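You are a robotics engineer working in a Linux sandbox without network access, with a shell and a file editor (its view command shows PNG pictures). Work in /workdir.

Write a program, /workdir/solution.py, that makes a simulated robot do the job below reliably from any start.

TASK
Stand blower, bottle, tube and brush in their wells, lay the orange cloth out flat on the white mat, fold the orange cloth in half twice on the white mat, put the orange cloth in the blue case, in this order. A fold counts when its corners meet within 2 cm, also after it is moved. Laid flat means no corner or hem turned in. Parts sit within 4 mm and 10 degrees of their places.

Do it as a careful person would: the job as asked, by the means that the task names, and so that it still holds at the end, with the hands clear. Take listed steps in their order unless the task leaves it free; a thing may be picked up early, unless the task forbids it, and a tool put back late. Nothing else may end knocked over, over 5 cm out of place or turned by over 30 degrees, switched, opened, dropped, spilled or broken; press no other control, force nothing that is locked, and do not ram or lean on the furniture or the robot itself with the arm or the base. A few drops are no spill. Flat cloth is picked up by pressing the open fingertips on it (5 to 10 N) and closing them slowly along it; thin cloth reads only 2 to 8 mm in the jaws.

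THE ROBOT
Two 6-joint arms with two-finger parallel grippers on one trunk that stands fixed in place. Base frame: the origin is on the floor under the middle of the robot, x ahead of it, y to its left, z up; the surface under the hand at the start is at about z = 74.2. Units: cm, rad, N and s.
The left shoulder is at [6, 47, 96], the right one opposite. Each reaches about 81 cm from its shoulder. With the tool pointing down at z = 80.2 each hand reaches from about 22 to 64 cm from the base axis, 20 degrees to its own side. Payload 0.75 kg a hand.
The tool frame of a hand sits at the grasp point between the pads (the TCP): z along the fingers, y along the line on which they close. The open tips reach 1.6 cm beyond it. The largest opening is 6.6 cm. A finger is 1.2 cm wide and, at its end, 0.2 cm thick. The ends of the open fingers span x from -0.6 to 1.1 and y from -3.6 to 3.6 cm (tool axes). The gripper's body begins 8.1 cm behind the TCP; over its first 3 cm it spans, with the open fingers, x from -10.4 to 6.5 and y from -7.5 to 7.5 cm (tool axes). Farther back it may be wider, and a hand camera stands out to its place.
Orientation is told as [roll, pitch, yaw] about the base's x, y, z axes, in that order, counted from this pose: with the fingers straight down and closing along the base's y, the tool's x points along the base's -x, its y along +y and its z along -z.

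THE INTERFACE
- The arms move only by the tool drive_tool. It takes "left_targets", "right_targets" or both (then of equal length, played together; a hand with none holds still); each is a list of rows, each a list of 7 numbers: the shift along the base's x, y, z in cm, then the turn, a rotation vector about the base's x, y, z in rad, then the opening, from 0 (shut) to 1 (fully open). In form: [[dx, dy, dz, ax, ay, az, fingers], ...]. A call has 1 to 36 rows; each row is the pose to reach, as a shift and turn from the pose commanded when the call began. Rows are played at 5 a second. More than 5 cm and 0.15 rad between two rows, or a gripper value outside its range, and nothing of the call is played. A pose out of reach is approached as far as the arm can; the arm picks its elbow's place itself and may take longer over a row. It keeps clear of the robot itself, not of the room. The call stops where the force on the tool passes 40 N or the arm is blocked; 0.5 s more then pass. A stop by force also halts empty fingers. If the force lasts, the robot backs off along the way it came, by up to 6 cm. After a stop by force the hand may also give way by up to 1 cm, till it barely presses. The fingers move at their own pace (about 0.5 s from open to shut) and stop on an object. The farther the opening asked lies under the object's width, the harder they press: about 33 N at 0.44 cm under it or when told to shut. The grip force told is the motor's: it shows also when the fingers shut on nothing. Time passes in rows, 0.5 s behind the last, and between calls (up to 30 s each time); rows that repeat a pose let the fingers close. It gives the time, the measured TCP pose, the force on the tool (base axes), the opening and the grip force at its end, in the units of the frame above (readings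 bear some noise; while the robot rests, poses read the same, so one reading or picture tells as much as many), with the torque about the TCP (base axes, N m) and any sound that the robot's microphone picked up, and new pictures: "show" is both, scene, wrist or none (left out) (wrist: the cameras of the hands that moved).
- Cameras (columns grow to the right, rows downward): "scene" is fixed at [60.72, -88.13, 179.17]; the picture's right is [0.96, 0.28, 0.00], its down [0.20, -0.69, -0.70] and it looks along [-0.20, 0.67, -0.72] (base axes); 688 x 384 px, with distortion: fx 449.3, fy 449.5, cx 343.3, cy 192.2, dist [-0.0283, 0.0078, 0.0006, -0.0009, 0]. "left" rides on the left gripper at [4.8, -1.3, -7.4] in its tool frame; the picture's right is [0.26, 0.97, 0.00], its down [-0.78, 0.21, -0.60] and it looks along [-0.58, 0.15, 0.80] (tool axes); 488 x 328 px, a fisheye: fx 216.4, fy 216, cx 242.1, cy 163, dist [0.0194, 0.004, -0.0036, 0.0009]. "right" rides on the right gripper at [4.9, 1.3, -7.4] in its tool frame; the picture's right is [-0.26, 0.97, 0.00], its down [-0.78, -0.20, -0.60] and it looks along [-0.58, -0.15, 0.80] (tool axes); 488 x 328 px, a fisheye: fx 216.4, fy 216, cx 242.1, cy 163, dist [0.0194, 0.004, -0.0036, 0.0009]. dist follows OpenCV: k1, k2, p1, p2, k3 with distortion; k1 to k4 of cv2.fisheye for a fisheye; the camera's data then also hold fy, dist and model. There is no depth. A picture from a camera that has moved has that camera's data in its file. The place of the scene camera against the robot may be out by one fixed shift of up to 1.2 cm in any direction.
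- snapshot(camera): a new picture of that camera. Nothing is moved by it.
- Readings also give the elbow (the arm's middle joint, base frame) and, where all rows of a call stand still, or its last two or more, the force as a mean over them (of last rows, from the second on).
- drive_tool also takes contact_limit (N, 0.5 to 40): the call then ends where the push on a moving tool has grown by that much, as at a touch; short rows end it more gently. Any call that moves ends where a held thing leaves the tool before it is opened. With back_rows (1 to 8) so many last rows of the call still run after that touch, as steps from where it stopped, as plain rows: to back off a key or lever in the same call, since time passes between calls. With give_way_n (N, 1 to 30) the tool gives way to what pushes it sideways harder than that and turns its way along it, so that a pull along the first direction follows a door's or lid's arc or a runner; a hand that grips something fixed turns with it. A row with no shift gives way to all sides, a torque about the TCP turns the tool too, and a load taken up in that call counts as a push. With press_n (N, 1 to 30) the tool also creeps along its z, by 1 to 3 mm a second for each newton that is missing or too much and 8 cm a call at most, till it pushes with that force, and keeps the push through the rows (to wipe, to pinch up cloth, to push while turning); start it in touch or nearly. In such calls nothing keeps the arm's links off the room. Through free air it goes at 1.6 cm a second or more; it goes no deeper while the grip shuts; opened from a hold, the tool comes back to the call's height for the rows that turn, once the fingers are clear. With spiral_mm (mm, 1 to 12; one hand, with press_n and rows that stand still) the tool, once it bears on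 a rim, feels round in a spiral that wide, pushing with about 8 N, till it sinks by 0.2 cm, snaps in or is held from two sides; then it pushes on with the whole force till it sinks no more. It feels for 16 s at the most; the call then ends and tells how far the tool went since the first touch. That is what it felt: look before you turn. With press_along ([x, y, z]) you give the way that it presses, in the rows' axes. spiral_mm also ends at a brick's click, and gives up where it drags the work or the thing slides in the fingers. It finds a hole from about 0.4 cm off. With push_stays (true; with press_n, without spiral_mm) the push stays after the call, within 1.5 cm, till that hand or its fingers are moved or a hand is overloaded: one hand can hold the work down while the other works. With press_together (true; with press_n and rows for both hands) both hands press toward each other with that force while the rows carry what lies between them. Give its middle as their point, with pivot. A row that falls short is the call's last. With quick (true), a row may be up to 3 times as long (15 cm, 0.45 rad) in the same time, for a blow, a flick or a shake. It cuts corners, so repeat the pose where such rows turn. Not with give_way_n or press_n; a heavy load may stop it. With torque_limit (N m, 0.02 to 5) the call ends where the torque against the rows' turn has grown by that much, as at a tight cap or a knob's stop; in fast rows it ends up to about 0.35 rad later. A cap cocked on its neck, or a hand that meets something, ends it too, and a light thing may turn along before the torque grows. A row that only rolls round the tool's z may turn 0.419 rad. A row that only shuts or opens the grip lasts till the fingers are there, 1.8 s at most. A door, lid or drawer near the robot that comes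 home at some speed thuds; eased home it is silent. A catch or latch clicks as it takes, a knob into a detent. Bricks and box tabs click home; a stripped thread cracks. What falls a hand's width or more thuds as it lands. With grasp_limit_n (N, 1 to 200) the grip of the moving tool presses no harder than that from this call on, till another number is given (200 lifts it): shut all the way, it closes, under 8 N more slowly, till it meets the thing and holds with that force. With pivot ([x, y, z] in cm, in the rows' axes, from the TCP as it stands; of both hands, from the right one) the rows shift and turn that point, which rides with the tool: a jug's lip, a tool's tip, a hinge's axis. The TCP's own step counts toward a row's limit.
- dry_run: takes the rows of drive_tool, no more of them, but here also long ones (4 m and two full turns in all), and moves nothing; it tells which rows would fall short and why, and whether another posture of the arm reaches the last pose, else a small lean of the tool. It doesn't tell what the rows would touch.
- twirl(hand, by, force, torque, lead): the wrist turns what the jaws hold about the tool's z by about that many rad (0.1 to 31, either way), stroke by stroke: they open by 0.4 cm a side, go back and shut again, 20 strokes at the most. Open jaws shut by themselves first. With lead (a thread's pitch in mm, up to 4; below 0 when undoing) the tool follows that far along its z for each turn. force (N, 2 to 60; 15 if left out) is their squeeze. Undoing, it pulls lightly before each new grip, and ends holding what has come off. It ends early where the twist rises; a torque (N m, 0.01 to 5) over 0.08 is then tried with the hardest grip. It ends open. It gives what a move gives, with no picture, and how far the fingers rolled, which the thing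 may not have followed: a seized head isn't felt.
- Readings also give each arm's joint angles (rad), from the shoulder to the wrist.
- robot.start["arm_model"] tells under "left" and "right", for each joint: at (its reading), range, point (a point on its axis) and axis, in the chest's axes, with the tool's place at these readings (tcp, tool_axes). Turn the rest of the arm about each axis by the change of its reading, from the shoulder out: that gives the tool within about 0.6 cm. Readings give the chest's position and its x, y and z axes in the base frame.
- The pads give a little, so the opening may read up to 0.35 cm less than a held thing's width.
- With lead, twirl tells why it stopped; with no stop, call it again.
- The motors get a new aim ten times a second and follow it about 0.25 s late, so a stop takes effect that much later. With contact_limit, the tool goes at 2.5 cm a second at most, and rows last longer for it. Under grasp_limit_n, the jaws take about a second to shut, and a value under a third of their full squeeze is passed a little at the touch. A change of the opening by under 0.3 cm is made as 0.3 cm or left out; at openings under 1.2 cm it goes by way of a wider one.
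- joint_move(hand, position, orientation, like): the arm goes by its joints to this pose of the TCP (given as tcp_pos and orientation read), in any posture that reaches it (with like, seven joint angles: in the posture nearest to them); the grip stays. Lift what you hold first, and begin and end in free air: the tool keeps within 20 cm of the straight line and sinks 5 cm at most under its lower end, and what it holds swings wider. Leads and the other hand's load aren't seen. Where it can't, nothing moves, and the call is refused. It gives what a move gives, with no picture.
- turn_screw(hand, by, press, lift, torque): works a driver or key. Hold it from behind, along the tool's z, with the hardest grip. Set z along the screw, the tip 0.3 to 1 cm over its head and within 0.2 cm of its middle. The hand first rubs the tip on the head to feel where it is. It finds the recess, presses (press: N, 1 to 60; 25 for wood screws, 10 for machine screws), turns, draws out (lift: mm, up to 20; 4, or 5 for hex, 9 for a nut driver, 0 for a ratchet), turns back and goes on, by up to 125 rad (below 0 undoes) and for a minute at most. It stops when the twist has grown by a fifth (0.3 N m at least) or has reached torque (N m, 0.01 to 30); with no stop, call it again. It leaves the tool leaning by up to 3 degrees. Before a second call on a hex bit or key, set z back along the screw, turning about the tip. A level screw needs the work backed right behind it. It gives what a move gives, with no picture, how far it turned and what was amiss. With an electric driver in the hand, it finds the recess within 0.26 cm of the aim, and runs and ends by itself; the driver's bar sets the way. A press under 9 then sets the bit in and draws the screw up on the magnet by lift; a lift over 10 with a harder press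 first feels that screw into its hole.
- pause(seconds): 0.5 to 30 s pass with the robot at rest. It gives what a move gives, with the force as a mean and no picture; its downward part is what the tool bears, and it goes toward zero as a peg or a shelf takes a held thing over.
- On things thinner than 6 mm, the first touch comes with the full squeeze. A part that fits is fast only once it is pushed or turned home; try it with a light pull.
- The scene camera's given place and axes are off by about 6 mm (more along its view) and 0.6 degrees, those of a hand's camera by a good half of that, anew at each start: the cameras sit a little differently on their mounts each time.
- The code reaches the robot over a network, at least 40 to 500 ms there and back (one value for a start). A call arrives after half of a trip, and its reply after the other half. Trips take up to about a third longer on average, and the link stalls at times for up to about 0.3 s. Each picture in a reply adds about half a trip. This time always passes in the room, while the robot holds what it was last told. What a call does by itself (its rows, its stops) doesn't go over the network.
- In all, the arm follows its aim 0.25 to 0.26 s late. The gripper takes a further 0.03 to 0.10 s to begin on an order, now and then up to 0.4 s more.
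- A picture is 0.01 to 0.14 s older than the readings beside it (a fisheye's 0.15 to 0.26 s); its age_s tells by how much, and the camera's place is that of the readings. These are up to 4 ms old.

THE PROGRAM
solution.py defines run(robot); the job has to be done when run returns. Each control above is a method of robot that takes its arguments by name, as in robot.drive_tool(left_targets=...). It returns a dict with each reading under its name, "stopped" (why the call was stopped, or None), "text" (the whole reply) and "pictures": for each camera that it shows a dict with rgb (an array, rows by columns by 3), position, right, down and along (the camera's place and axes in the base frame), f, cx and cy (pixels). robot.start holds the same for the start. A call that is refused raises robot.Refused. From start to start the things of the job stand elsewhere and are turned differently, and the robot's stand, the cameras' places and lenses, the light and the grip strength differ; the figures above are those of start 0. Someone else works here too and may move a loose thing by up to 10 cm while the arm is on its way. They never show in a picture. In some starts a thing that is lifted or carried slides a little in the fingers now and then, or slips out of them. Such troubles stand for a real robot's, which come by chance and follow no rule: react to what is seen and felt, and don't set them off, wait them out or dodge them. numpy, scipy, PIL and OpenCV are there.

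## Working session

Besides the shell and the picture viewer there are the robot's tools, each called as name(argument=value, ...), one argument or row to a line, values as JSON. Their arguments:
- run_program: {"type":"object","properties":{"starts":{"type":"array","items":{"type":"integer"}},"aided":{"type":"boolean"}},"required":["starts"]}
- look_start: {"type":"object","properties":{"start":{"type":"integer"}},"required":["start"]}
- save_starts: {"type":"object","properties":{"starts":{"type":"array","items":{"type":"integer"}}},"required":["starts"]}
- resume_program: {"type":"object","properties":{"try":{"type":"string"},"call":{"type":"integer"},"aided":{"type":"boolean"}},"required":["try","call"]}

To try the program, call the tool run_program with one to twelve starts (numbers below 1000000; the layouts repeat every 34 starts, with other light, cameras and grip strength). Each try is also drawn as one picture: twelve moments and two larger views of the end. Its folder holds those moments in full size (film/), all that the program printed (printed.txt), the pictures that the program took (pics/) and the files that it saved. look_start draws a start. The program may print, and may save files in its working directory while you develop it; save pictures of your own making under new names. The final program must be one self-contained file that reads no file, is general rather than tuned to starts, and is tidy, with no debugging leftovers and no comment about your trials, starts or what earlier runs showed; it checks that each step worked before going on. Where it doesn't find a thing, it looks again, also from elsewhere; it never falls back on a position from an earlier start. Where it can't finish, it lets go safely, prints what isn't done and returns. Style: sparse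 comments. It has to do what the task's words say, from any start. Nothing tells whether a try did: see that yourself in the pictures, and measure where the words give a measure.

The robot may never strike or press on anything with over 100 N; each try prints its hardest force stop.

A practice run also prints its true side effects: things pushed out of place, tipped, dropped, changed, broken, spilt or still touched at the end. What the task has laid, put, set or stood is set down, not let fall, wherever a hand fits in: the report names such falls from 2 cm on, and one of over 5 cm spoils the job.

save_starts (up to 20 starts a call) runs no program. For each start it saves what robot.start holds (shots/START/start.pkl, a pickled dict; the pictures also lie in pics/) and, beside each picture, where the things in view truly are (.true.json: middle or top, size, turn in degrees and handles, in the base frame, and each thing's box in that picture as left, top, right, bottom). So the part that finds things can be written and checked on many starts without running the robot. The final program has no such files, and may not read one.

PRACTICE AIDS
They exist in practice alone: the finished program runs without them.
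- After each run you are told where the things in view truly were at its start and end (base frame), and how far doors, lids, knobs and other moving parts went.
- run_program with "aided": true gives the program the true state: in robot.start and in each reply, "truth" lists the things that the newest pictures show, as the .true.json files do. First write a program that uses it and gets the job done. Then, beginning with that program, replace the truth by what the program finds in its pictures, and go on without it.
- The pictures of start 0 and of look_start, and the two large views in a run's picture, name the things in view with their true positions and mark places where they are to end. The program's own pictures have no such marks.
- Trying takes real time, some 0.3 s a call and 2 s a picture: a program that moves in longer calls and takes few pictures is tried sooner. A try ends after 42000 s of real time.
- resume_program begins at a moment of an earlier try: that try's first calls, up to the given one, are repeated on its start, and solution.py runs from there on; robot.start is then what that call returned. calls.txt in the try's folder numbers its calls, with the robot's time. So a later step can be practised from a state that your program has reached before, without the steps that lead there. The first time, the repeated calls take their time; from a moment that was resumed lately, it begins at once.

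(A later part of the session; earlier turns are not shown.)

```bash
cd /workdir && grep -v '#D$' src/f_cloth.py | head -330
```

```text
# ---------------------------------------------------------------- handling cloth

FOREARM = 30.3
HAND_BALLS = np.array([(-8, 0, -11, 2.5), (-4, 0, -11, 2.5), (4.5, 0, -9, 2.5), (0, 5, -10.5, 2.5), (0, -5, -10.5, 2.5),
                       (0, 0, -12, 3.5), (0, 0, -18, 4), (0, 0, -4.5, 2.5), (0, 0, -1, 1.5)])
HAND_CROSS = np.array([*itertools.product((-11, 6.5), (-3, 3), (-8.1, -13)), *itertools.product((-3.5, 3.5), (-7.5, 7.5), (-8.1, -13)),
                       *itertools.product((-4.5, 4.5), (-4.5, 4.5), (-16, -20)), (7.5, 0, -6.5)])


def hand_balls(pose):
    return np.c_[pose[0] + HAND_BALLS[:, :3] @ pose[1].T, HAND_BALLS[:, 3]]


def balls_gap(a, b):
    return np.min(norm(a[:, None, :3] - b[:, :3]) - a[:, 3:] - b[:, 3])


def arms_gap(poses):
    """How near the two hands come to each other, or to the other's forearm."""
    balls = []
    for arm, (p, R) in poses.items():
        wrist = p + R @ TIP - HAND_LENGTH * R[:, 2]
        out = wrist - arm.shoulder
        elbow = wrist - out / 2 + np.sqrt(max(FOREARM**2 - out @ out / 4, 0)) * unit(np.cross(out, np.cross(UP, out)))
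        balls.append(np.r_[hand_balls((p, R)), np.linspace([*wrist, 4.5], [*elbow, 4.5], 9)])
    return balls_gap(*balls)


class Grip:
    """Where the open fingertips come down on the cloth, the bearing on which they close, and how they shift meanwhile."""

    def __init__(self, point, closing, width, drift=np.zeros(3), lean=np.zeros(3), slope=0.0):
        self.point, self.closing, self.width = at_height(point, MAT_Z), closing, width
        self.drift, self.lean, self.slope = drift, lean, slope
        self.pose = None


class ClothHands(ItemHands):
    """Looks at the cloth, pinches it and lets go of it."""

    def __init__(self, robot):
        super().__init__(robot)
        self.cloth_at = self.outline = None
        self.misses = 0
        self.wary = True

    def follow(self, paths, *arguments, **options):
        """Wherever they go, the hands keep off the walls."""
        def off_walls(p, R):
            corners = self.mat.local(p + np.vstack([HAND_CROSS, TIP]) @ R.T)
            return p - self.mat.R[:, :2] @ np.maximum(corners.max(0) + 1 - (FAR_WALL, SIDE_WALL), 0), R

        if self.mat:
            paths = {arm: [off_walls(*pose) for pose in path] for arm, path in paths.items()}
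        return super().follow(paths, *arguments, **options)

    def cloth_views(self, centre, height):
        """Pictures from two sides, by both hands where both get there."""
        poses = {arm: self.viewpoint(arm, centre, height, -arm.side * np.pi / 2 - bearing(centre - arm.shoulder), 0.7, 0.37)
                 for arm in self.arms if abs(centre[1]) < 22}
        if poses and None not in poses.values() and arms_gap(poses) > 2:
            self.move({arm: [arm.raised(arm.pose, 86 - arm.pose[0][2]), pose] for arm, pose in poses.items()},
                      dict.fromkeys(poses, 1.0), step=3.5, rest=2)
            return [self.look(arm) for arm in self.arms]
        arm = min(self.arms, key=lambda arm: norm(centre - arm.shoulder))
        return [view for swing in (0.6, -0.6) if (view := self.look_at(arm, centre, height - 5, swing))]

    def see_cloth(self, height=37.0):
        places = [self.cloth_at] + [self.mat.point(x, y) for x, y in ((-8, 35), (0, 0), (12, 35), (-5, -30))]
        for centre in [place for place in places if place is not None]:
            try:
                outline = Outline(self.cloth_views(centre, height), centre)
                if norm((outline.centre - centre)[:2]) > 9:
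                    outline = Outline(self.cloth_views(outline.centre, height), outline.centre)
                if not outline.whole:
                    aim = outline.centre + (0.5, 0.2, 0) * (outline.unseen[len(outline.unseen) // 2] - outline.centre)
                    outline = Outline(outline.views + self.cloth_views(aim, height), outline.centre)
            except Lost:
                continue
            self.cloth_at, self.outline = outline.centre, outline
            return outline
        raise Trouble("the cloth is nowhere to be seen")

    def can_take(self, arm, grip):
        pose = grip.pose = (arm.level_hand if grip.width else arm.hand)(grip.point, grip.closing, grip.lean)
        return (bool(pose) and self.room(pose, HAND_CROSS) > 1 and arm.reaches(pose, arm.raised(pose, 5))
                and max(hand_gap(pose, grip.width, self.obstacles()), balls_gap(hand_balls(pose), self.obstacles()) - 1.5 - grip.width / 2) > 0.5)

    def bear_down(self, rows, press=4, **options):
        """Plays rows of (shift, opening) while the fingertips press on the table."""
        targets = {arm.name + "_targets": [[*map(float, shift), 0.0, 0.0, 0.0, float(grip)] for shift, grip in steps]
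                   for arm, steps in rows.items()}
        for arm, steps in rows.items():
            arm.grip = steps[-1][1]
        return self.call("drive_tool", **targets, press_n=press, press_along=[0, 0, -1], **options)["stopped"]

    def land(self, arms, press=4):
        for _ in range(5):
            before = {arm: arm.tip[2] for arm in arms}
            self.bear_down({arm: [(np.zeros(3), arm.grip)] * 4 for arm in arms}, press)
            if all(before[arm] - arm.tip[2] < 0.04 or arm.force[2] > press + 1.5 for arm in arms):
                break

    def hover(self, grips, helper=()):
        """Brings the hands over their grips, and a helping hand over its pose, and sees whether the cloth is still there."""
        if not all(grip.pose or self.can_take(arm, grip) for arm, grip in grips.items()):
            raise OutOfReach("the cloth is out of reach")
        goals = {arm: arm.raised(pose, 10) for arm, pose in [(arm, grip.pose) for arm, grip in grips.items()] + [*dict(helper).items()]}
        if len(goals) == 1:
            self.take_turn(*goals)
        ways = [arm.sweep(arm.pose, goal, np.linspace(0.1, 0.9, 9)) for arm, goal in goals.items()]
        if len(goals) == 2 and min(arms_gap(dict(zip(goals, poses))) for poses in zip(*ways)) < 1.5:
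            self.park(*goals)
            self.move({arm: [(arm.shoulder + (aside := rot(0.4 * arm.side * UP)) @ (p - arm.shoulder) * 0.9 + 5 * UP, aside @ R)]
                       for arm, (p, R) in goals.items()}, step=3)
        self.move({arm: [goal] for arm, goal in goals.items()}, dict.fromkeys(goals, 1.0), step=3)
        self.wary = not (self.wary and any(self.outline.moved_in(self.look(arm)) for arm in grips))
        if not self.wary:
            raise Lost("the cloth is not where it was")

    def touch_down(self, grips, press, within=1.0):
        """Presses the fingertips, both bearing alike, on the cloth."""
        tips = {arm: grip.point + abs(grip.slope) * grip.width / 2 * UP for arm, grip in grips.items()}
        axes = {arm: rot(grip.slope * heading(grip.closing - np.pi / 2)) @ grip.pose[1] for arm, grip in grips.items()}

        def above(height):
            return {arm: [(tips[arm] + height * UP - axes[arm] @ TIP, axes[arm])] for arm in grips}

        for _ in range(3):
            self.move(above(2.5), {arm: grip.width / FULL_OPEN for arm, grip in grips.items()}, step=2)
            self.move(above(0.5), step=1.2)
            self.land(grips, press)
            miss = {arm: at_height(arm.tip - grip.point, 0.0) for arm, grip in grips.items()}
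            tilt = {arm: (arm.slope - grip.slope) * (grip.width > 0) for arm, grip in grips.items()}
            if all(abs(tilt[arm]) < 0.014 + 0.15 * abs(grip.slope) and norm(miss[arm]) < within for arm, grip in grips.items()):
                return
            for arm in grips:
                tips[arm] = tips[arm] - 0.8 * miss[arm]
                axes[arm] = rot(0.8 * tilt[arm] * np.cross(UP, axes[arm][:, 1])) @ axes[arm]

    def pinch(self, grips, press=4, squeeze=15, thickness=0.07, within=0.4):
        self.touch_down(grips, press, within)
        shares = np.r_[np.linspace(0, 1, 7)[1:], 1, 1]
        for _ in range(4):
            gaps = {arm: arm.opening * (arm.opening > 1.2) for arm in grips}
            stopped = self.bear_down({arm: [(s * gaps[arm] / grip.width * grip.drift, (1 - s) * gaps[arm] / FULL_OPEN) for s in shares]
                                      for arm, grip in grips.items()}, press, grasp_limit_n=squeeze)
            if not stopped:
                break
        self.call("pause", seconds=1.0)
        if any(arm.opening < thickness for arm in grips):
            self.misses += 1
            self.unpinch(grips)
            raise Lost("the cloth did not come between the fingers")

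    def unpinch(self, grips):
        """Opens the fingers on the table, so that they draw the pinched place smooth again."""
        self.land(grips, 3)
        shares = np.r_[np.linspace(0, 1, 7)[1:], 1]
        rows = {}
        for arm, grip in grips.items():
            back = -rot(UP * (arm.closing - grip.closing)) @ grip.drift
            rows[arm] = [(s * back, s * grip.width / FULL_OPEN) for s in shares]
        self.bear_down(rows, 3, grasp_limit_n=200)
        self.lift_off(grips)

    def lift_off(self, arms):
        self.move({arm: [arm.raised(arm.pose, 1.5, EASY_REACH + 2), arm.raised(arm.pose, 6)] for arm in arms}, step=1.5)

    def fingertips(self, arm, track):
        """The grips with which the shut fingers can follow this track on the table without turning."""
        farthest = max(track, key=lambda point: norm(point - arm.shoulder))
        along = arm.radial_hand(farthest)[1][:, 2]
        for roll in (0, np.pi / 2, -np.pi / 2):
            grips = [Grip(point, bearing(farthest - arm.shoulder) + np.pi / 2 + roll, 0.0, lean=unit(at_height(along, 0.0)) * np.arccos(-along[2]))
                     for point in (*track[::4], farthest, track[-1])]
            if all(self.can_take(arm, grip) for grip in grips):
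                yield grips[0]

    def shove(self, options, press=4, relax=False):
        """Follows the first of these tracks that are within reach with pressed fingertips, which move all layers alike."""
        for tracks, grips in ((tracks, dict(zip(tracks, grips))) for tracks in options
                              for grips in itertools.product(*itertools.starmap(self.fingertips, tracks.items()))):
            if len(grips) == 1 or arms_gap({arm: grip.pose for arm, grip in grips.items()}) > 1.5:
                break
        else:
            raise OutOfReach("the cloth is out of reach")
        self.hover(grips)
        self.touch_down(grips, press)
        self.cloth_at = self.cloth_at + np.mean([track[-1] - track[0] for track in tracks.values()], 0)
        ends = {arm: arm.tip + track[-1] - track[0] for arm, track in tracks.items()}
        self.bear_down({arm: [(point - track[0], 0.0) for point in [*track[1:], track[-1]]] for arm, track in tracks.items()}, press)
        if relax:
            self.bear_down({arm: [(0.8 * at_height(arm.tip - end, 0.0), 0.0)] * 2 for arm, end in ends.items()}, press)
        self.lift_off(grips)

    def release(self, sweeps):
        """Opens a little and smooths the pinched place down along each hand's sweep."""
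        self.fingers(dict.fromkeys(sweeps, 0.3), grasp_limit_n=200)
        self.trace({arm: [(arm.tip + sweep + rise * UP, arm.closing) for rise in (0, 7)] for arm, sweep in sweeps.items()}, step=1.0)

    def draw(self, routes, **options):
        """Moves hands that hold cloth."""
        stopped = self.trace(routes, **options)
        if stopped or any(arm.opening < 0.04 for arm in routes):
            raise Lost("the cloth has slipped")

    def drop_safely(self):
        """Lays down on the mat whatever cloth is still in a hand."""
        holding = [arm for arm in self.arms if arm.grip == 0 and arm.opening > 0.04]
        empty = [arm for arm in self.arms if arm not in holding]
        if empty:
            self.park(*empty)
            self.fingers(dict.fromkeys(empty, 1.0), grasp_limit_n=200)
        if holding:
            middle = np.mean([arm.tip for arm in holding], 0)
            high = max(middle[2], MAT_Z + 14)
            for x, y in ((-8, 2), (-2, 8), (0, 14)):
                place = self.mat.point(x, y * sum(arm.side for arm in holding), 1.5)
                stations = at_height(middle, high), at_height(place, high), place
                with contextlib.suppress(OutOfReach):
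                    self.trace({arm: [(arm.tip + station - middle, arm.closing) for station in stations] for arm in holding})
                    break
            else:
                self.move({arm: [(at_height(arm.pose[0], high), arm.pose[1])]
                           + [arm.radial_hand(self.mat.point(-5, 12 * arm.side, z)) for z in (14, 1.5)] for arm in holding})
            self.fingers(dict.fromkeys(holding, 0.6), grasp_limit_n=200)
            self.lift_off(holding)
            self.cloth_at = self.mat.point(-4, 0)


# ---------------------------------------------------------------- spreading the cloth

# a swing that throws the hanging cloth out behind the hands: how far they are short of their goal, and how high
SWING = (19, 31.5), (31, 31.5), (20, 25), (15, 15), (11, 11), (6, 7)
RAISING = (8, 0), (20, 0.3), (28, 0.65), (33, 1)
# how high a corner of the flat cloth may seem to stand, and how far it may fall short
CURL, BLUNT = np.array([0.55, 0.55, 0.42, 0.55]), 0.75
# corners that stay higher than this would get tucked in by a fold, or gape
STANDING = 1.0, 0.7, 0.5, 1.0


class Hang:
    """Where both hands are while the cloth hangs between them, to be laid down away from the robot (way 1) or towards it (-1)."""

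    def __init__(self, mat, grips, turns, way):
        self.mat, self.grips, self.turns, self.way = mat, grips, turns, way
        left, right = (grip.point + grip.drift for grip in grips.values())
        self.first, self.half = (left + right) / 2, norm(left - right) / 2 - 0.5
        self.skew, self.aside = wrap(bearing(left - right) - np.pi / 2 - mat.yaw), 0.0

    def at(self, x, z, share=1.0):
        """Each hand's point and closing, this share of the way from the grips to a hem held at x across the mat."""
        centre = at_height(self.first + share * (self.mat.point(x, self.aside) - self.first), MAT_Z + z)
        across = heading(self.mat.yaw + np.pi / 2 + (1 - share) * self.skew)
        places = {}
        for arm, grip in self.grips.items():
            inset = 1.3 + (grip.width - 0.6) * np.cos(grip.closing + self.turns[arm] - self.mat.yaw) ** 2
            places[arm] = (centre + arm.side * self.half * across - share * self.way * inset * self.mat.R[:, 0],
                           grip.closing + share * self.turns[arm])
        return places

    def poses(self, *place):
        return {arm: arm.hand(*hold) for arm, hold in self.at(*place).items()}

    def keep_off(self, balls, end):
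        """Shifts the lay to the left till the right hand stays clear of these balls."""
        def gap(aside):
            self.aside = aside
            poses = [self.poses(end - back * self.way, z)[arm] for back, z in ((11, 9), (6, 6), (0, 0))]
            poses.append((poses[2][0] - 2 * self.mat.R[:, 1], poses[2][1]))
            return min(0, *[hand_gap(pose, 4.0, balls) for pose in poses])

        arm = [*self.grips][1]
        self.aside = max(np.arange(0, 8, 0.5), key=gap)

    def gap(self):
        return min(arms_gap({arm: grip.pose for arm, grip in self.grips.items()}), arms_gap(self.poses(-16, 0)) - 4 * (self.half > 10.5),
                   *[arms_gap(self.poses(0, z, share)) for z, share in RAISING])


class Spreader(ClothHands):
    """Hangs the cloth by its likeliest corners and lays it down, again and again, till it lies flat."""

    def __init__(self, robot):
        super().__init__(robot)
        self.stale = 0  # how often a nearly flat cloth has been laid again without being turned
        self.held_line, self.repeats = self.left.shoulder, 0  # the middle of the line by which it was last hung, and how often
        self.strokes = np.zeros(6)  # since then, how often each side was smoothed, the cloth squared up, and its corners uncurled
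        self.rises = np.zeros(4)

    def corner_grips(self, arm, outline, vertex, toward):
        """Ways to pinch a vertex. Cloth rises in a fold when the fingers close along a hem; on the bias it only shrinks."""
        width = 3.6 + 0.7 * (self.misses % 3)
        grips = []
        for way in sorted(vertex.ways, key=lambda way: -way @ toward, reverse=self.misses % 2 == 1):
            inward = np.cross(UP, way) * np.sign(cross(vertex.outward, way))
            point = vertex.point + (width / 2 + 0.7 + 1.3 / np.tan(np.clip(vertex.angle, 0.7, 1.8))) * way + 1.3 * inward
            grips += [Grip(point, bearing(way) + flip, width, width / 2 * way) for flip in (0, np.pi)]
        for skew in np.arange(1, 13) * np.pi / 6 + np.pi / 3:
            grips.append(Grip(vertex.point - 3.4 * vertex.outward, bearing(vertex.outward) + skew, 5.2))
        for rank, grip in enumerate(grips):
            grip.rank = min(rank // 2, 3)
            if outline.depth(grip.point)[0] > 0.6 and self.case.gap(grip.point) > 4 and self.can_take(arm, grip):
                yield grip

    @staticmethod
    def twist(arm, point, closing):
        return wrap(closing - np.pi / 2 - bearing(point - arm.shoulder))

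    def turns_freely(self, arm, grip, stations):
        """Whether the wrist can follow to these (point, turn)."""
        start = self.twist(arm, grip.point, grip.closing) + bearing(grip.point - arm.shoulder)
        return all(abs(start + turn - bearing(point - arm.shoulder)) < 2.65 for point, turn in [(grip.point, 0)] + stations)

    def drape(self, outline, vertex):
        """The left hand hangs the cloth by one corner and draws it out across the mat; gives whether it could."""
        arm = self.left
        end = next((p for y in np.arange(-11, 10) if norm(((p := self.mat.point(-6, y)) - arm.shoulder)[:2]) < 64.5), self.mat.point(-6, 10))
        start = self.mat.point(-6, min(self.mat.local(end)[1] + 55, 47))
        turn = wrap(self.mat.yaw - np.pi / 2 - bearing(vertex.outward))
        for grip, turn in itertools.product(self.corner_grips(arm, outline, vertex, -vertex.outward), (turn, turn - 2 * np.pi * np.sign(turn))):
            early = turn - np.clip(turn, -1, 1)
            if self.turns_freely(arm, grip, [(start, early), (end, turn)]):
                break
        else:
            return False
        self.hover({arm: grip})
```

```bash
cd /workdir && grep -v '#D$' src/f_cloth.py | tail -n +331
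```

```text
        self.pinch({arm: grip})
        early, late, way = grip.closing + early, grip.closing + turn, unit(end - start)
        self.draw({arm: [(grip.point + 12 * UP, grip.closing), (start + 42 * UP, early)]}, step=2.5)
        self.cloth_at = end - 17 * way
        self.draw({arm: [(start + 4 * way + 36 * UP, early), (start + 22 * way + 25 * UP, late),
                         (end - 7 * way + 4 * UP, late), (end + 0.6 * UP, late)]})
        self.unpinch({arm: grip})
        return True

    def lay_plan(self, outline, a, b):
        """How the left hand takes vertex a and the right hand b, or None."""
        line = b.point - a.point
        turn = wrap(self.mat.yaw - np.pi / 2 - bearing(line))
        if abs(turn) > 1.9:
            return None
        way = -np.sign(cross(line, outline.centre - a.point))
        options, turns = [], {}
        for arm, vertex in zip(self.arms, (a, b)):
            turns[arm] = turn + np.clip(wrap(self.mat.yaw + np.arctan2(arm.side, way) - bearing(vertex.outward) - turn), -1.2, 1.2)
            stations = [(self.mat.point(x, 11 * arm.side), turns[arm]) for x in (-20, 15)]
            options.append([grip for grip in self.corner_grips(arm, outline, vertex, arm.side * line) if self.turns_freely(arm, grip, stations)][:4])
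        hangs = [Hang(self.mat, dict(zip(self.arms, grips)), turns, way) for grips in itertools.product(*options)]
        return min([hang for hang in hangs if hang.gap() > 1.5], default=None,
                   key=lambda hang: sum(grip.rank for grip in hang.grips.values()) - 0.1 * min(hang.gap(), 8))

    def free_sweep(self, arm, sweep, opening):
        """As much of the sweep as keeps the hand off the case and what stands in it."""
        (p, R), walls = arm.pose, self.case.spheres()
        for share in np.linspace(0, 1, 11):
            pose = p + (share + 0.1) * sweep, R
            if min(hand_gap(pose, opening, walls) - 0.2, hand_gap(pose, opening, self.obstacles()) + 0.6) < 0:
                break
        return share * sweep

    def lay(self, hang, taut):
        """Swings the cloth out and lays it down. The hands come down inwards, which keeps the held corners from turning
        under, and then open on the mat while they draw the hem straight."""
        def along(*places, **options):
            self.draw({arm: [hang.at(*place)[arm] for place in places] for arm in self.arms}, **options)

        grips, way, across = hang.grips, hang.way, self.mat.R[:, 1]
        self.hover(grips)
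        self.pinch(grips)
        self.cloth_at = self.mat.centre
        along(*[(0, z, share) for z, share in RAISING])
        while hang.half < 17 and not taut:
            hang.half += 0.6
            along((0, 33), step=0.5)
            reached, pull = (self.left.tip - self.right.tip) @ across / 2, (self.right.force - self.left.force) @ across / 2
            if pull > 9 or (pull > 3 and reached < hang.half - 0.25):
                hang.half = reached - 0.5
                break
        near, far = max(STAND_X + 4.5 - self.mat.centre[0], -28), min(66.5 - self.mat.centre[0], FAR_WALL - 9)
        end = min(self.mat.local(self.flat_place())[0] + 15 * way, far - 1)
        hang.keep_off(self.obstacles(), end)
        self.held_line = self.mat.point(end, hang.aside)
        along((end - 7 * way, 31.5), rest=4)
        swing = [hang.poses(np.clip(end - back * way, near, far), z) for back, z in SWING]
        self.follow({arm: [poses[arm] for poses in swing] for arm in grips}, rest=0, quick=True)
        along((end - 2 * way, 4), (end, 2.8))
        hang.half -= np.clip((arms_gap(hang.poses(end, 0)) - 1) / 2, 0, 2)
        along((end, 0.6), step=0.8)
        self.land(grips, 2)
        sweeps = {arm: self.free_sweep(arm, 5 * arm.side * across, grip.width) for arm, grip in grips.items()}
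        self.bear_down({arm: [(share * sweeps[arm], min(1, 1.5 * share) * grip.width / FULL_OPEN)
                              for share in np.r_[np.linspace(0.1, 1, 10), 1]] for arm, grip in grips.items()}, 2, grasp_limit_n=200)
        self.lift_off(grips)

    def haul(self, outline):
        """Lifts the cloth by any place that a hand can take and brings it to the mat."""
        inside = outline.grid.xy[::14, ::14][outline.mask[::14, ::14]]
        places = sorted(at_height(inside, MAT_Z), key=lambda place: norm(place - outline.centre))
        for place, arm, swing in itertools.product(places, self.arms, (0, 0.7, -0.7, 1.4, -1.4)):
            grip = Grip(place, bearing(place - arm.shoulder) + np.pi / 2 + swing, 5.0)
            if outline.depth(place)[0] > 2 and self.can_take(arm, grip) and hand_gap(grip.pose, grip.width, self.case.spheres()) > 0.5:
                self.hover({arm: grip})
                self.pinch({arm: grip}, press=7)
                self.draw({arm: [(place + 32 * UP, grip.closing)]})
                return self.drop_safely()
        raise Trouble("the cloth is out of reach")

    def flat_place(self):
        return self.mat.point(*np.clip((42.5, 6) - self.mat.centre[:2], (-2.5, -2), (2, 0)))

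    def square_up(self, outline):
        """On its own side, each hand draws the corner that leads the way to where the flat cloth belongs."""
        starts = outline.centre + 0.8 * (outline.quad() - outline.centre)
        goals = self.flat_place() + 0.41 * SIDE * np.array([(-1, -1, 0), (1, -1, 0), (1, 1, 0), (-1, 1, 0)]) @ self.mat.R.T
        self.strokes[4] += 1
        leading = {arm: far if (goals - starts)[[near, far], 0].sum() > 0 else near for arm, near, far in ((self.left, 3, 2), (self.right, 0, 1))}
        self.shove({arm: np.linspace(starts[i], goals[i], 12) + inset * unit(outline.centre - starts[i]) for arm, i in leading.items()}
                   for inset in (0, 2, 4))

    def short_hem(self, outline):
        """The side that most needs smoothing, or None."""
        dents = outline.dents()[0]
        short = (28.6, 28.7, 28.7, 29.3) - outline.sides() + max(815 - outline.area, 0) / 40 - (0.4, 0.9, 0.4, 1.2) * self.strokes[:4]
        need = (short > 0) | (np.maximum(dents, np.roll(dents, -1)) > 1.7) & (self.strokes[:4] == 0)
        return next((side for side in (1, 3, 0, 2) if need[side] and self.strokes[side] < 2), None)

    def smooth(self, outline):
        """Both hands stroke a hem that lies short out to its corners."""
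        side, corners = self.short_hem(outline), outline.quad()
        self.strokes[side] += 1
        ends = corners[list(((0, 1), (2, 1), (2, 3), (3, 0))[side])]
        middle, inward = ends.mean(0), np.cross(UP, unit(corners[side - 3] - corners[side]))
        options = []
        for arm, way in zip(self.arms, unit(ends - middle)):
            tracks = (middle + np.linspace((SIDE / 2 - 5.4) * way + inward, SIDE / 2 * way, 9) + inset * inward - short * way
                      for short, inset in sorted(itertools.product((0, 3.5, 7), (1, 2.5, 4, 6)), key=sum) if inset < 5 or outline.sides()[side] < 27.6)
            options.append(list(itertools.islice((track for track in tracks if any(self.fingertips(arm, track))), 3)))
        try:
            self.shove((dict(zip(self.arms, pair)) for pair in itertools.product(*options)), relax=True)
        except OutOfReach:
            self.strokes[side] = 9

    def rises_from(self, poses, corners):
        """How high corners stand. Each hand looks low across the cloth, so a raised tip shows beyond its place."""
        if None in poses.values():
            return np.zeros(len(poses))
        self.move({arm: [pose] for arm, pose in poses.items()}, dict.fromkeys(poses, 1.0), step=3, rest=2)
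        rises = []
        for arm, corner in zip(poses, corners):
            view, grid = self.mat.trued(self.look(arm)), Grid(corner, 7, 0.1)
            cloth = grid.xy[is_orange(grid.draw(view, view.colours(), MAT_Z + 0.1))] - corner[:2]
            ray = corner - view.p
            way = unit(ray[:2])
            rises.append(np.max(cloth[np.abs(cross(way, cloth)) < 1.7] @ way, initial=0) * -ray[2] / norm(ray[:2]))
        return np.array(rises)

    def has_curls(self, outline):
        """Whether a corner of the flat cloth stands up or is turned in."""
        corners = outline.corners()
        spots = corners[2:].mean(0), corners[:2].mean(0)
        for pair in ([1, 2], [0, 3]):
            poses = {arm: self.viewpoint(arm, spot, 14, bearing(corner - spot) - bearing(spot - arm.shoulder), 0.22, 0.2)
                     for arm, spot, corner in zip(self.arms, spots, corners[pair])}
            self.rises[pair] = self.rises_from(poses, corners[pair])
        self.move({arm: [arm.raised(arm.pose, 8)] for arm in self.arms}, step=3)
        return np.any(self.rises > CURL) or outline.depth(corners).min() < -BLUNT

    def handiest(self, arm, grips):
        """Of these grips, the one within reach that twists the wrist least."""
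        grips = [grip for grip in grips if self.can_take(arm, grip) and self.turns_freely(arm, grip, [])]
        return min(grips, key=lambda grip: abs(self.twist(arm, grip.point, grip.closing)), default=None)

    def iron(self, arm, tip, way, length, press):
        """One finger holds the cloth down while the other strokes this way, up to the tip."""
        grip = self.handiest(arm, [Grip(tip - (length + 0.3) * way, bearing(sense * way), 0.01, slope=0.25 / press * sense) for sense in (1, -1)])
        if grip:
            self.hover({arm: grip})
            self.touch_down({arm: grip}, press, 0.4)
            self.bear_down({arm: [(share * length / 2 * way, share * length / FULL_OPEN) for share in np.r_[np.linspace(0.2, 1, 5), 1, 1]]},
                           press, grasp_limit_n=200)
            self.lift_off([arm])

    def crimp(self, arm, corner, way, inward):
        """A pinch along the hem bends a corner down that would spring up again if it were only pressed flat."""
        grip = self.handiest(arm, [Grip(corner + 2 * way + 0.7 * inward, bearing(sense * way), 3.6, 1.8 * way) for sense in (1, -1)])
        if grip:
            self.hover({arm: grip})
            self.pinch({arm: grip}, thickness=-1)
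            self.unpinch({arm: grip})

    def uncurl(self, outline):
        """Standing corners are crimped along one hem, the next time along the other, and at last only ironed."""
        corners, earlier = outline.corners(), int(self.strokes[5])
        self.strokes[5] += 1
        self.strokes[:4] = np.minimum(self.strokes[:4], 1)
        for index, (arm, corner) in enumerate(zip((self.right, self.right, self.left, self.left), corners)):
            depth = outline.depth(corner)[0]
            if self.rises[index] > (2, 2, 1)[earlier] * CURL[index] or depth < -BLUNT:
                self.iron(arm, corner, unit(corner - outline.centre), np.clip(0.2 - 2 * depth, 2.2, 5), 5)
            if self.rises[index] > CURL[index] and earlier < 2:
                self.crimp(arm, corner, *unit(corners[np.roll((3 - index, index ^ 1), earlier)] - corner))

    def was_held(self, a, b):
        return norm((a.point + b.point) / 2 - self.held_line) < 4.5

    def pair_score(self, outline, a, b):
        """How much is to be gained by holding two vertices, and whether they are seen to be the ends of a straight hem."""
        line = b.point - a.point
        apart = norm(line)
        in_line = min(max(way @ line for way in a.ways), -min(way @ line for way in b.ways)) > 0.96 * apart
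        hem = in_line and abs(apart - SIDE) < 2
        depths = cross(unit(line), outline.grid.xy[outline.mask] - a.point[:2])
        beyond = np.mean(depths > 0)
        score = (a.score + 0.15) * (b.score + 0.15) * np.exp(-abs(apart - SIDE) / 15 - min(beyond, 1 - beyond) / 0.25)
        if hem:
            # the swing opens what is turned in at the far end, but not along the sides
            filled = np.sum(np.abs(depths) < 24) * outline.grid.step**2 / (24 * SIDE)
            score *= 3 + 6 * min(filled, 1) ** 10
        if apart > SIDE + 2 and outline.area > 380:
            score *= 0.25
        if abs(line @ self.mat.R[:, 1]) > 0.7 * apart:
            score *= 0.3**self.stale
        if self.was_held(a, b) and outline.area < 540:
            score *= 0.2**self.repeats
        return score * (1 if beyond > 0.5 else 2), hem

    def turn_over(self, outline):
        """A corner that is turned under can only be stroked out once it lies on top."""
        self.spread_once(outline, over=True)

    def spread_once(self, outline, over=False):
        self.strokes = np.zeros(6)
        couples = [(a, b) for a, b in itertools.permutations(outline.vertices, 2) if norm(a.point - b.point) > 15 and outline.area > 260]
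        for (score, hem), a, b in sorted([(self.pair_score(outline, a, b), a, b) for a, b in couples], key=lambda option: -option[0][0]):
            hang = self.lay_plan(outline, a, b)
            if hang:
                if over:
                    hang.way = -hang.way
                repeats = 1 + self.repeats * self.was_held(a, b)
                self.lay(hang, hem)
                self.repeats = repeats
                self.stale = self.stale + 1 if outline.area > 540 and abs(hang.skew) < 0.8 else 0
                return
        vertices = outline.vertices if self.case.gap(outline.centre) > 0 else []
        for vertex in sorted(vertices, key=lambda v: -(v.score + 0.2) * norm(v.point - outline.centre) ** 2):
            if self.drape(outline, vertex):
                return
        self.haul(outline)
```

```bash
cd /workdir && grep -v '#D$' src/g_fold.py
```

```text
# ---------------------------------------------------------------- folding the cloth and putting it away

class Folded:
    """Places on a folded cloth, told from its near right corner: to the left, ahead and up."""

    def __init__(self, outline):
        self.near_right, self.far_right, self.far_left, self.near_left = outline.corners()
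        self.across = unit(self.near_left - self.near_right)
        self.way = np.cross(self.across, UP)
        self.yaw = bearing(self.way)

    def point(self, left, ahead, z=0.0):
        return self.near_right + left * self.across + ahead * self.way + z * UP


class Folder(Spreader):
    def __init__(self, robot):
        super().__init__(robot)
        self.creased = False
        self.refolds = 0

    def holds_middle(self, arm, across):
        """Whether as much cloth lies before this hand's pinch as behind it."""
        view, runs = self.look(arm), np.arange(7, 17, 0.1)
        lines = at_height(arm.tip, MAT_Z + 0.1) + np.multiply.outer([runs, -runs], np.cross(across, UP))
        ahead, behind = (runs * is_orange(sample(view.colours(), view.project(lines)))).max(1)
        return abs(ahead - behind - 0.3) < 1.4

    def first_fold(self, outline):
        """The cloth is hung from its middle line, which lines the halves up by itself, and is laid down towards the right."""
        near_right, far_right, far_left, near_left = outline.quad()
        middles = (near_left + far_left) / 2, (near_right + far_right) / 2
        across, way = unit(middles[0] - middles[1]), -self.mat.R[:, 1]
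        grips = {arm: Grip(middle - 2 * arm.side * across, bearing(across) - arm.side * np.pi / 2, 4.0) for arm, middle in zip(self.arms, middles)}
        self.hover(grips)
        self.pinch(grips)
        if not all([self.holds_middle(arm, across) for arm in grips]):
            self.unpinch(grips)
            self.strokes[:4] = 0
            raise Lost("the pinch has missed the middle line")
        first, end = (self.left.tip + self.right.tip) / 2, np.array([max(STAND_X + 22, self.mat.centre[0] - 9.3), -2.5, MAT_Z])
        offsets = {arm: 0.98 * at_height(arm.tip - first, 0.0) for arm in grips}
        turn = wrap(bearing(way) + np.pi / 2 - bearing(across))
        self.cloth_at = end - 6 * way

        def along(*places, **options):
            self.draw({arm: [(at_height(point, MAT_Z + z) + rot(UP * share * turn) @ offsets[arm], grip.closing + share * turn)
                             for point, z, share in places] for arm, grip in grips.items()}, step=1.5, **options)

        along(*[(first + share * (end - 28 * way - first), 17.5, share) for share in np.linspace(0, 1, 9)], rest=6)
        # a shallow descent drags the hems, so that no corner gets tucked under
        along(*[(end - back * way, z, 1) for back, z in ((28, 15.5), (18, 11.5), (12, 9), (4, 4), (0, 1.1))])
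        self.release(dict.fromkeys(grips, 3.5 * way))
        self.creased, self.misses, self.held_line, self.repeats = False, 0, end, 2

    def crease(self, outline):
        """The open fingertips press the first fold flat, place by place."""
        half, arm = Folded(outline), self.right
        way = unit(half.far_right - half.near_right)
        grips = [Grip(half.point(0.9, 0) + ahead * way, bearing(way) + np.pi, 4.0) for ahead in (4, 11.3, 18.6, 25.5)]
        grips = [{arm: grip} for grip in grips if self.can_take(arm, grip)]
        for grip in grips:
            if grip is grips[0]:
                self.hover(grip)
            self.touch_down(grip, 9)
            self.lift_off(grip)
        self.creased = True

    def off_place(self, outline):
        """The shift that brings a half or a quarter to where both hands can work on it, clear of the wells."""
        if outline.is_folded(2):
            return np.clip(outline.centre, (44, -1, MAT_Z), (47.5, 3, MAT_Z)) - outline.centre
        return (min(self.mat.centre[0] + 9, 48.5), max(self.mat.centre[1] - 7, 2), MAT_Z) - outline.centre

    def turn(self, outline):
        """Turns the half till its fold lies along the right side."""
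        axis = heading(outline.long_bearing())
        turn, aside = -1.025 * bearing(axis) * UP, np.sign(bearing(axis)) * np.cross(axis, UP)
        shift = (max(self.mat.centre[0] - 10, 41), max(self.mat.centre[1] - 4, 3), MAT_Z) - outline.centre
        self.shove({arm: [outline.centre + share * (shift + (0, y, 0)) + arm.side * rot(share * turn) @ ((radius + share) * axis + lead * aside)
                          for share in np.linspace(0, 1, 20)] for arm in self.arms}
                   for y, (radius, lead) in itertools.product((0, 2, -2, 4), ((11, 5), (9.5, 3.5))))

    def slide(self, outline):
        """Draws the cloth into place by its leading part."""
        shift = self.off_place(outline)
        ahead = outline.centre + np.outer(np.linspace(8, 0, 9), unit(shift))
        self.shove({arm: np.linspace(point, point + shift, min(int(norm(shift) / 0.6) + 3, 30))}
                   for point in ahead[outline.depth(ahead) > 2] for arm in self.arms)

    def corner_near(self, arm, point, outward, within):
        """The cloth's outermost corner about this point, as a hand at work sees it."""
        view, grid = self.look(arm), Grid(point, within, 0.08)
        cloth = grid.xy[ndimage.binary_opening(is_orange(grid.draw(view, view.colours(), MAT_Z + 0.2)), iterations=2)]
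        if not len(cloth):
            raise Lost("the cloth's corner is not in sight")
        reach = cloth @ outward[:2]
        return at_height(cloth[reach > reach.max() - 0.3].mean(0), MAT_Z) + 0.2 * outward

    def shut_from_above(self, arm, pose_for, opening):
        """Shuts the hand while the lower finger keeps its place; pose_for gives a pose for its height and the opening."""
        poses = [pose_for(0.8 - 0.5 * share, share * opening) for share in np.linspace(1, 0, 7)[1:]]
        self.follow({arm: poses}, {arm: 0.0}, rest=3, grasp_limit_n=200)

    def take_end(self, half):
        """The right hand lifts the closed corner of the near end. There the left one gets a finger under both layers
        and runs it along to the loose corners."""
        def under(along, depth, z=0.3, opening=5.5, askew=0.0):
            return left.on_lower_finger(half.point(along, depth, z), half.yaw - 0.35 - 0.25 * askew, 0.8 + 0.05 * askew, opening, 0.7 * askew)

        left, right = self.arms
        grip = Grip(half.point(1.4, 0.8), half.yaw + np.pi, 3.6, 1.8 * half.way, 0.6 * half.across, -0.06)
        self.hover({right: grip}, {left: under(16, 0, 4)})
        self.pinch({right: grip}, press=5, squeeze=200, within=0.45)
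        high, low = (right.hand(at_height(right.tip, MAT_Z) + shift, grip.closing, grip.lean)
                     for shift in (4.4 * UP + 0.8 * half.across + 0.3 * half.way, 2.2 * UP))
        self.move({right: [high], left: [under(3.5, -2, 5, askew=1)]}, {left: 5.5 / FULL_OPEN}, step=1.5)
        self.go(left, under(2.5, -0.5, 1.0, askew=1), under(2.0, 2.8, askew=1), step=0.8)
        self.go(left, under(6.0, 2.3, askew=0.7), step=0.8)
        self.move({right: [low], left: [under(norm(half.near_left - half.near_right) - 5.5, 1.9)]}, step=0.6, rest=2)
        along = (self.corner_near(left, half.near_left, unit(half.across - half.way), 4) - half.near_right) @ half.across - 1.7
        self.go(left, under(along, 1.9), step=0.6)
        self.shut_from_above(left, lambda z, opening: under(along, 1.9, z, opening), 5.5)

    def drag_for(self, half, grip):
        """How far to draw the half back and aside, so that the right hand gets to the far end and keeps clear of the wells."""
        def merit(drag):
            poses = [self.right.hand(half.far_right + drag + (x, 2.5, 1.5), grip.closing, grip.lean) for x in (-5, 0)]
            gap = min(hand_gap(pose, grip.width, self.obstacles()) for pose in poses)
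            return min(gap, 3) - 8 * max(np.arccos(-poses[1][1][2, 2]) - 0.75, 0) - 0.1 * norm(drag - (-7.7, 1.7, 0))

        return max((np.array([-back, aside, 0]) for back in np.arange(3, half.near_right[0] - 22.5) for aside in range(7)), key=merit)

    def second_fold(self, outline):
        """The near end is drawn back till both hands reach the far one, and is laid on that."""
        def carry(places, **options):
            self.draw({arm: [(middle + arm.side * span / 2 * line, grip.closing) for middle, line in places] for arm, grip in grips.items()},
                      leans={arm: grip.lean for arm, grip in grips.items()}, **options)

        half, (way, across, _) = Folded(outline), self.mat.R.T
        self.take_end(half)
        span, first = (self.left.tip - self.right.tip) @ half.across, at_height((self.left.tip + self.right.tip) / 2, MAT_Z)
        lean = 0.5 + 0.037 * max(11.4 - span, 0)
        grips = {arm: Grip(arm.tip, self.mat.yaw + (1 - arm.side) * np.pi / 2, 3.5, lean=-lean * arm.side * across) for arm in self.arms}
        drag = self.drag_for(half, grips[self.right])
        leans = np.outer((0.3, np.clip(1.2 - 0.08 * span, 0.3, 0.55)), -across - 0.45 * way), [0.6 * across] * 2
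        self.move({arm: [arm.hand(first + shift + arm.side * span / 2 * across + 3 * UP, grips[arm].closing, lean) for shift, lean in zip((0, drag), both)]
                   for arm, both in zip(self.arms, leans)}, step=1.5)
        carry([(first + drag + run * way + z * UP, across) for run, z in ((5, 7.5), (9, 8.5), (13, 8))], step=1.2)
        far_left, far_right = (self.corner_near(arm, corner + drag - 1.2 * way, unit(way + arm.side * across), 5)
                               for arm, corner in zip(self.arms, (half.far_left, half.far_right)))
        across = unit(far_left - far_right)
        way = np.cross(across, UP)
        last, line = far_left - (1.8 + span / 2) * across - 3.5 * way, across - 0.4 / span * way
        self.cloth_at = last - 3.5 * way
        carry([(last - 0.4 * way + 3.3 * UP, line), (last + 1.7 * UP, line)], step=1.0)
        self.shed(grips, {arm: last + arm.side * span / 2 * line + 1.7 * UP for arm in grips}, way, 3)
        self.creased, self.misses = False, 0

    def gapes(self, outline):
        """Whether the uppermost of the quarter's four loose corners stands too far above the others."""
        arm, corner = self.right, outline.corners()[2]
        pose = self.viewpoint(arm, corner, 7, 0.57 - bearing(corner - arm.shoulder), 3.7, 0.4)
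        self.take_turn(arm)
        rise = self.rises_from({arm: pose}, [corner])[0]
        self.go(arm, arm.raised(arm.pose, 8), step=3)
        return rise > 0.95 + 0.4 * self.creased + 0.05 * self.refolds

    def iron_stack(self, outline):
        quarter, self.creased = Folded(outline), True
        self.iron(self.left, quarter.far_left - 1.2 * quarter.way, quarter.across, 4.2, 8)

    def unfold(self, outline):
        self.refolds += 1
        self.spread_once(outline)

    def shed(self, grips, points, way, sweep):
        """The front finger opens and lets the held hem fall forward, then the rear one slides out over it."""
        def paths(stages):
            return {arm: [arm.on_rear_finger(points[arm] + run * way + 0.65 * min(run, 1) * UP, grip.closing, grip.lean, share * grip.width, way)
                          for run, share in stages] for arm, grip in grips.items()}

        shares = np.linspace(0.2, 1, 5)
        self.follow(paths([(0, share) for share in shares]), {arm: grip.width / FULL_OPEN for arm, grip in grips.items()}, grasp_limit_n=200)
        self.follow(paths([(share * sweep, 1) for share in shares]))
        self.lift_off(grips)

    def in_case(self, outline):
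        return np.abs(self.case.local(outline.points)[:, :2]).max() < Case.HALF

    def take_spine(self, quarter):
        """The left hand holds the cloth down while the right one works a finger in under the second fold."""
        def under(along, depth, z, opening=4.0):
            return right.on_lower_finger(quarter.point(along, depth, z), max(quarter.yaw, 0) + 0.2, 0.85, opening)

        left, right = self.arms
        pin = {left: Grip(quarter.point(8, 10), quarter.yaw + np.pi / 4, 0.0, lean=-0.5 * quarter.across)}
        track = np.array([(1, -0.4), (11, 1.2), (7.3, 2.2)])
        self.hover(pin, {right: under(*track[0], 4)})
        self.touch_down(pin, 5)
        self.go(right, under(*track[0], 2.5), grip=4.0 / FULL_OPEN)
        self.go(right, under(*track[0], 0.5), step=1)
        self.land([right], 2)
        for start, end in zip(track, track[1:]):
            z = right.tip[2] + 2.0 * right.slope - MAT_Z
            places = np.linspace(start, end, int(norm(end - start) / 0.6) + 2)[1:]
            self.follow({right: [under(*place, z) for place in places]}, press_n=2, press_along=[0, 0, -1])
        self.shut_from_above(right, lambda z, opening: under(*track[-1], z, opening), 4.0)
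        whole = right.opening > 0.33
        if not whole:
            self.go(right, under(*track[-1], 0.4, 3.0), grip=3.0 / FULL_OPEN, step=0.4)
            self.go(right, under(track[-1, 0], -2, 0.6, 3.0), under(track[-1, 0], -3, 6, 3.0), step=0.8)
        self.lift_off(pin)
        self.park(left)
        if not whole:
            self.misses += 1
            raise Lost("a layer has stayed on the mat")

    def stow(self, outline):
        """The cloth is drawn round by its fold, like a trailer, and in over the case's wall."""
        def tow(places, step):
            poses = [arm.on_lower_finger(self.case.point(x, y, Case.FLOOR + z), self.case.yaw + yaw, pitch, 0.0) for x, y, z, yaw, pitch in places]
            if self.go(arm, *poses, step=step) or arm.opening < 0.04:
                raise Lost("the cloth has slipped")

        arm = self.right
        self.take_spine(Folded(outline))
        rough = Case.guess(self.scene(), self.mat)
        if rough and norm(rough.centre - self.case.centre) > 2:
            self.place_case(rough)
        x, y = self.case.local(arm.tip)[:2]
        tow([(x - 4, y - 1, 2, 0.5, 0.6), (0.9 * x - 5.5, y - 5, 3, 1.0, 0.3), (0.5 * x - 5, y - 11, 4, 1.5, 0.2), (-1, 15, 7.5, 1.52, 0.2)], 1.2)
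        self.cloth_at = self.case.point(0, 0, Case.FLOOR)
        tow([(0.8, y, z, 1.52, 0) for y, z in ((7, 7.5), (3.5, 5.5), (-1.5, 3), (-3.5, 1))], 1.1)
        last = self.case.point(0.8, -3.5, Case.FLOOR + 1)
        self.shed({arm: Grip(last, arm.closing, 3.0)}, {arm: last}, -self.case.R[:, 1], 2)
```

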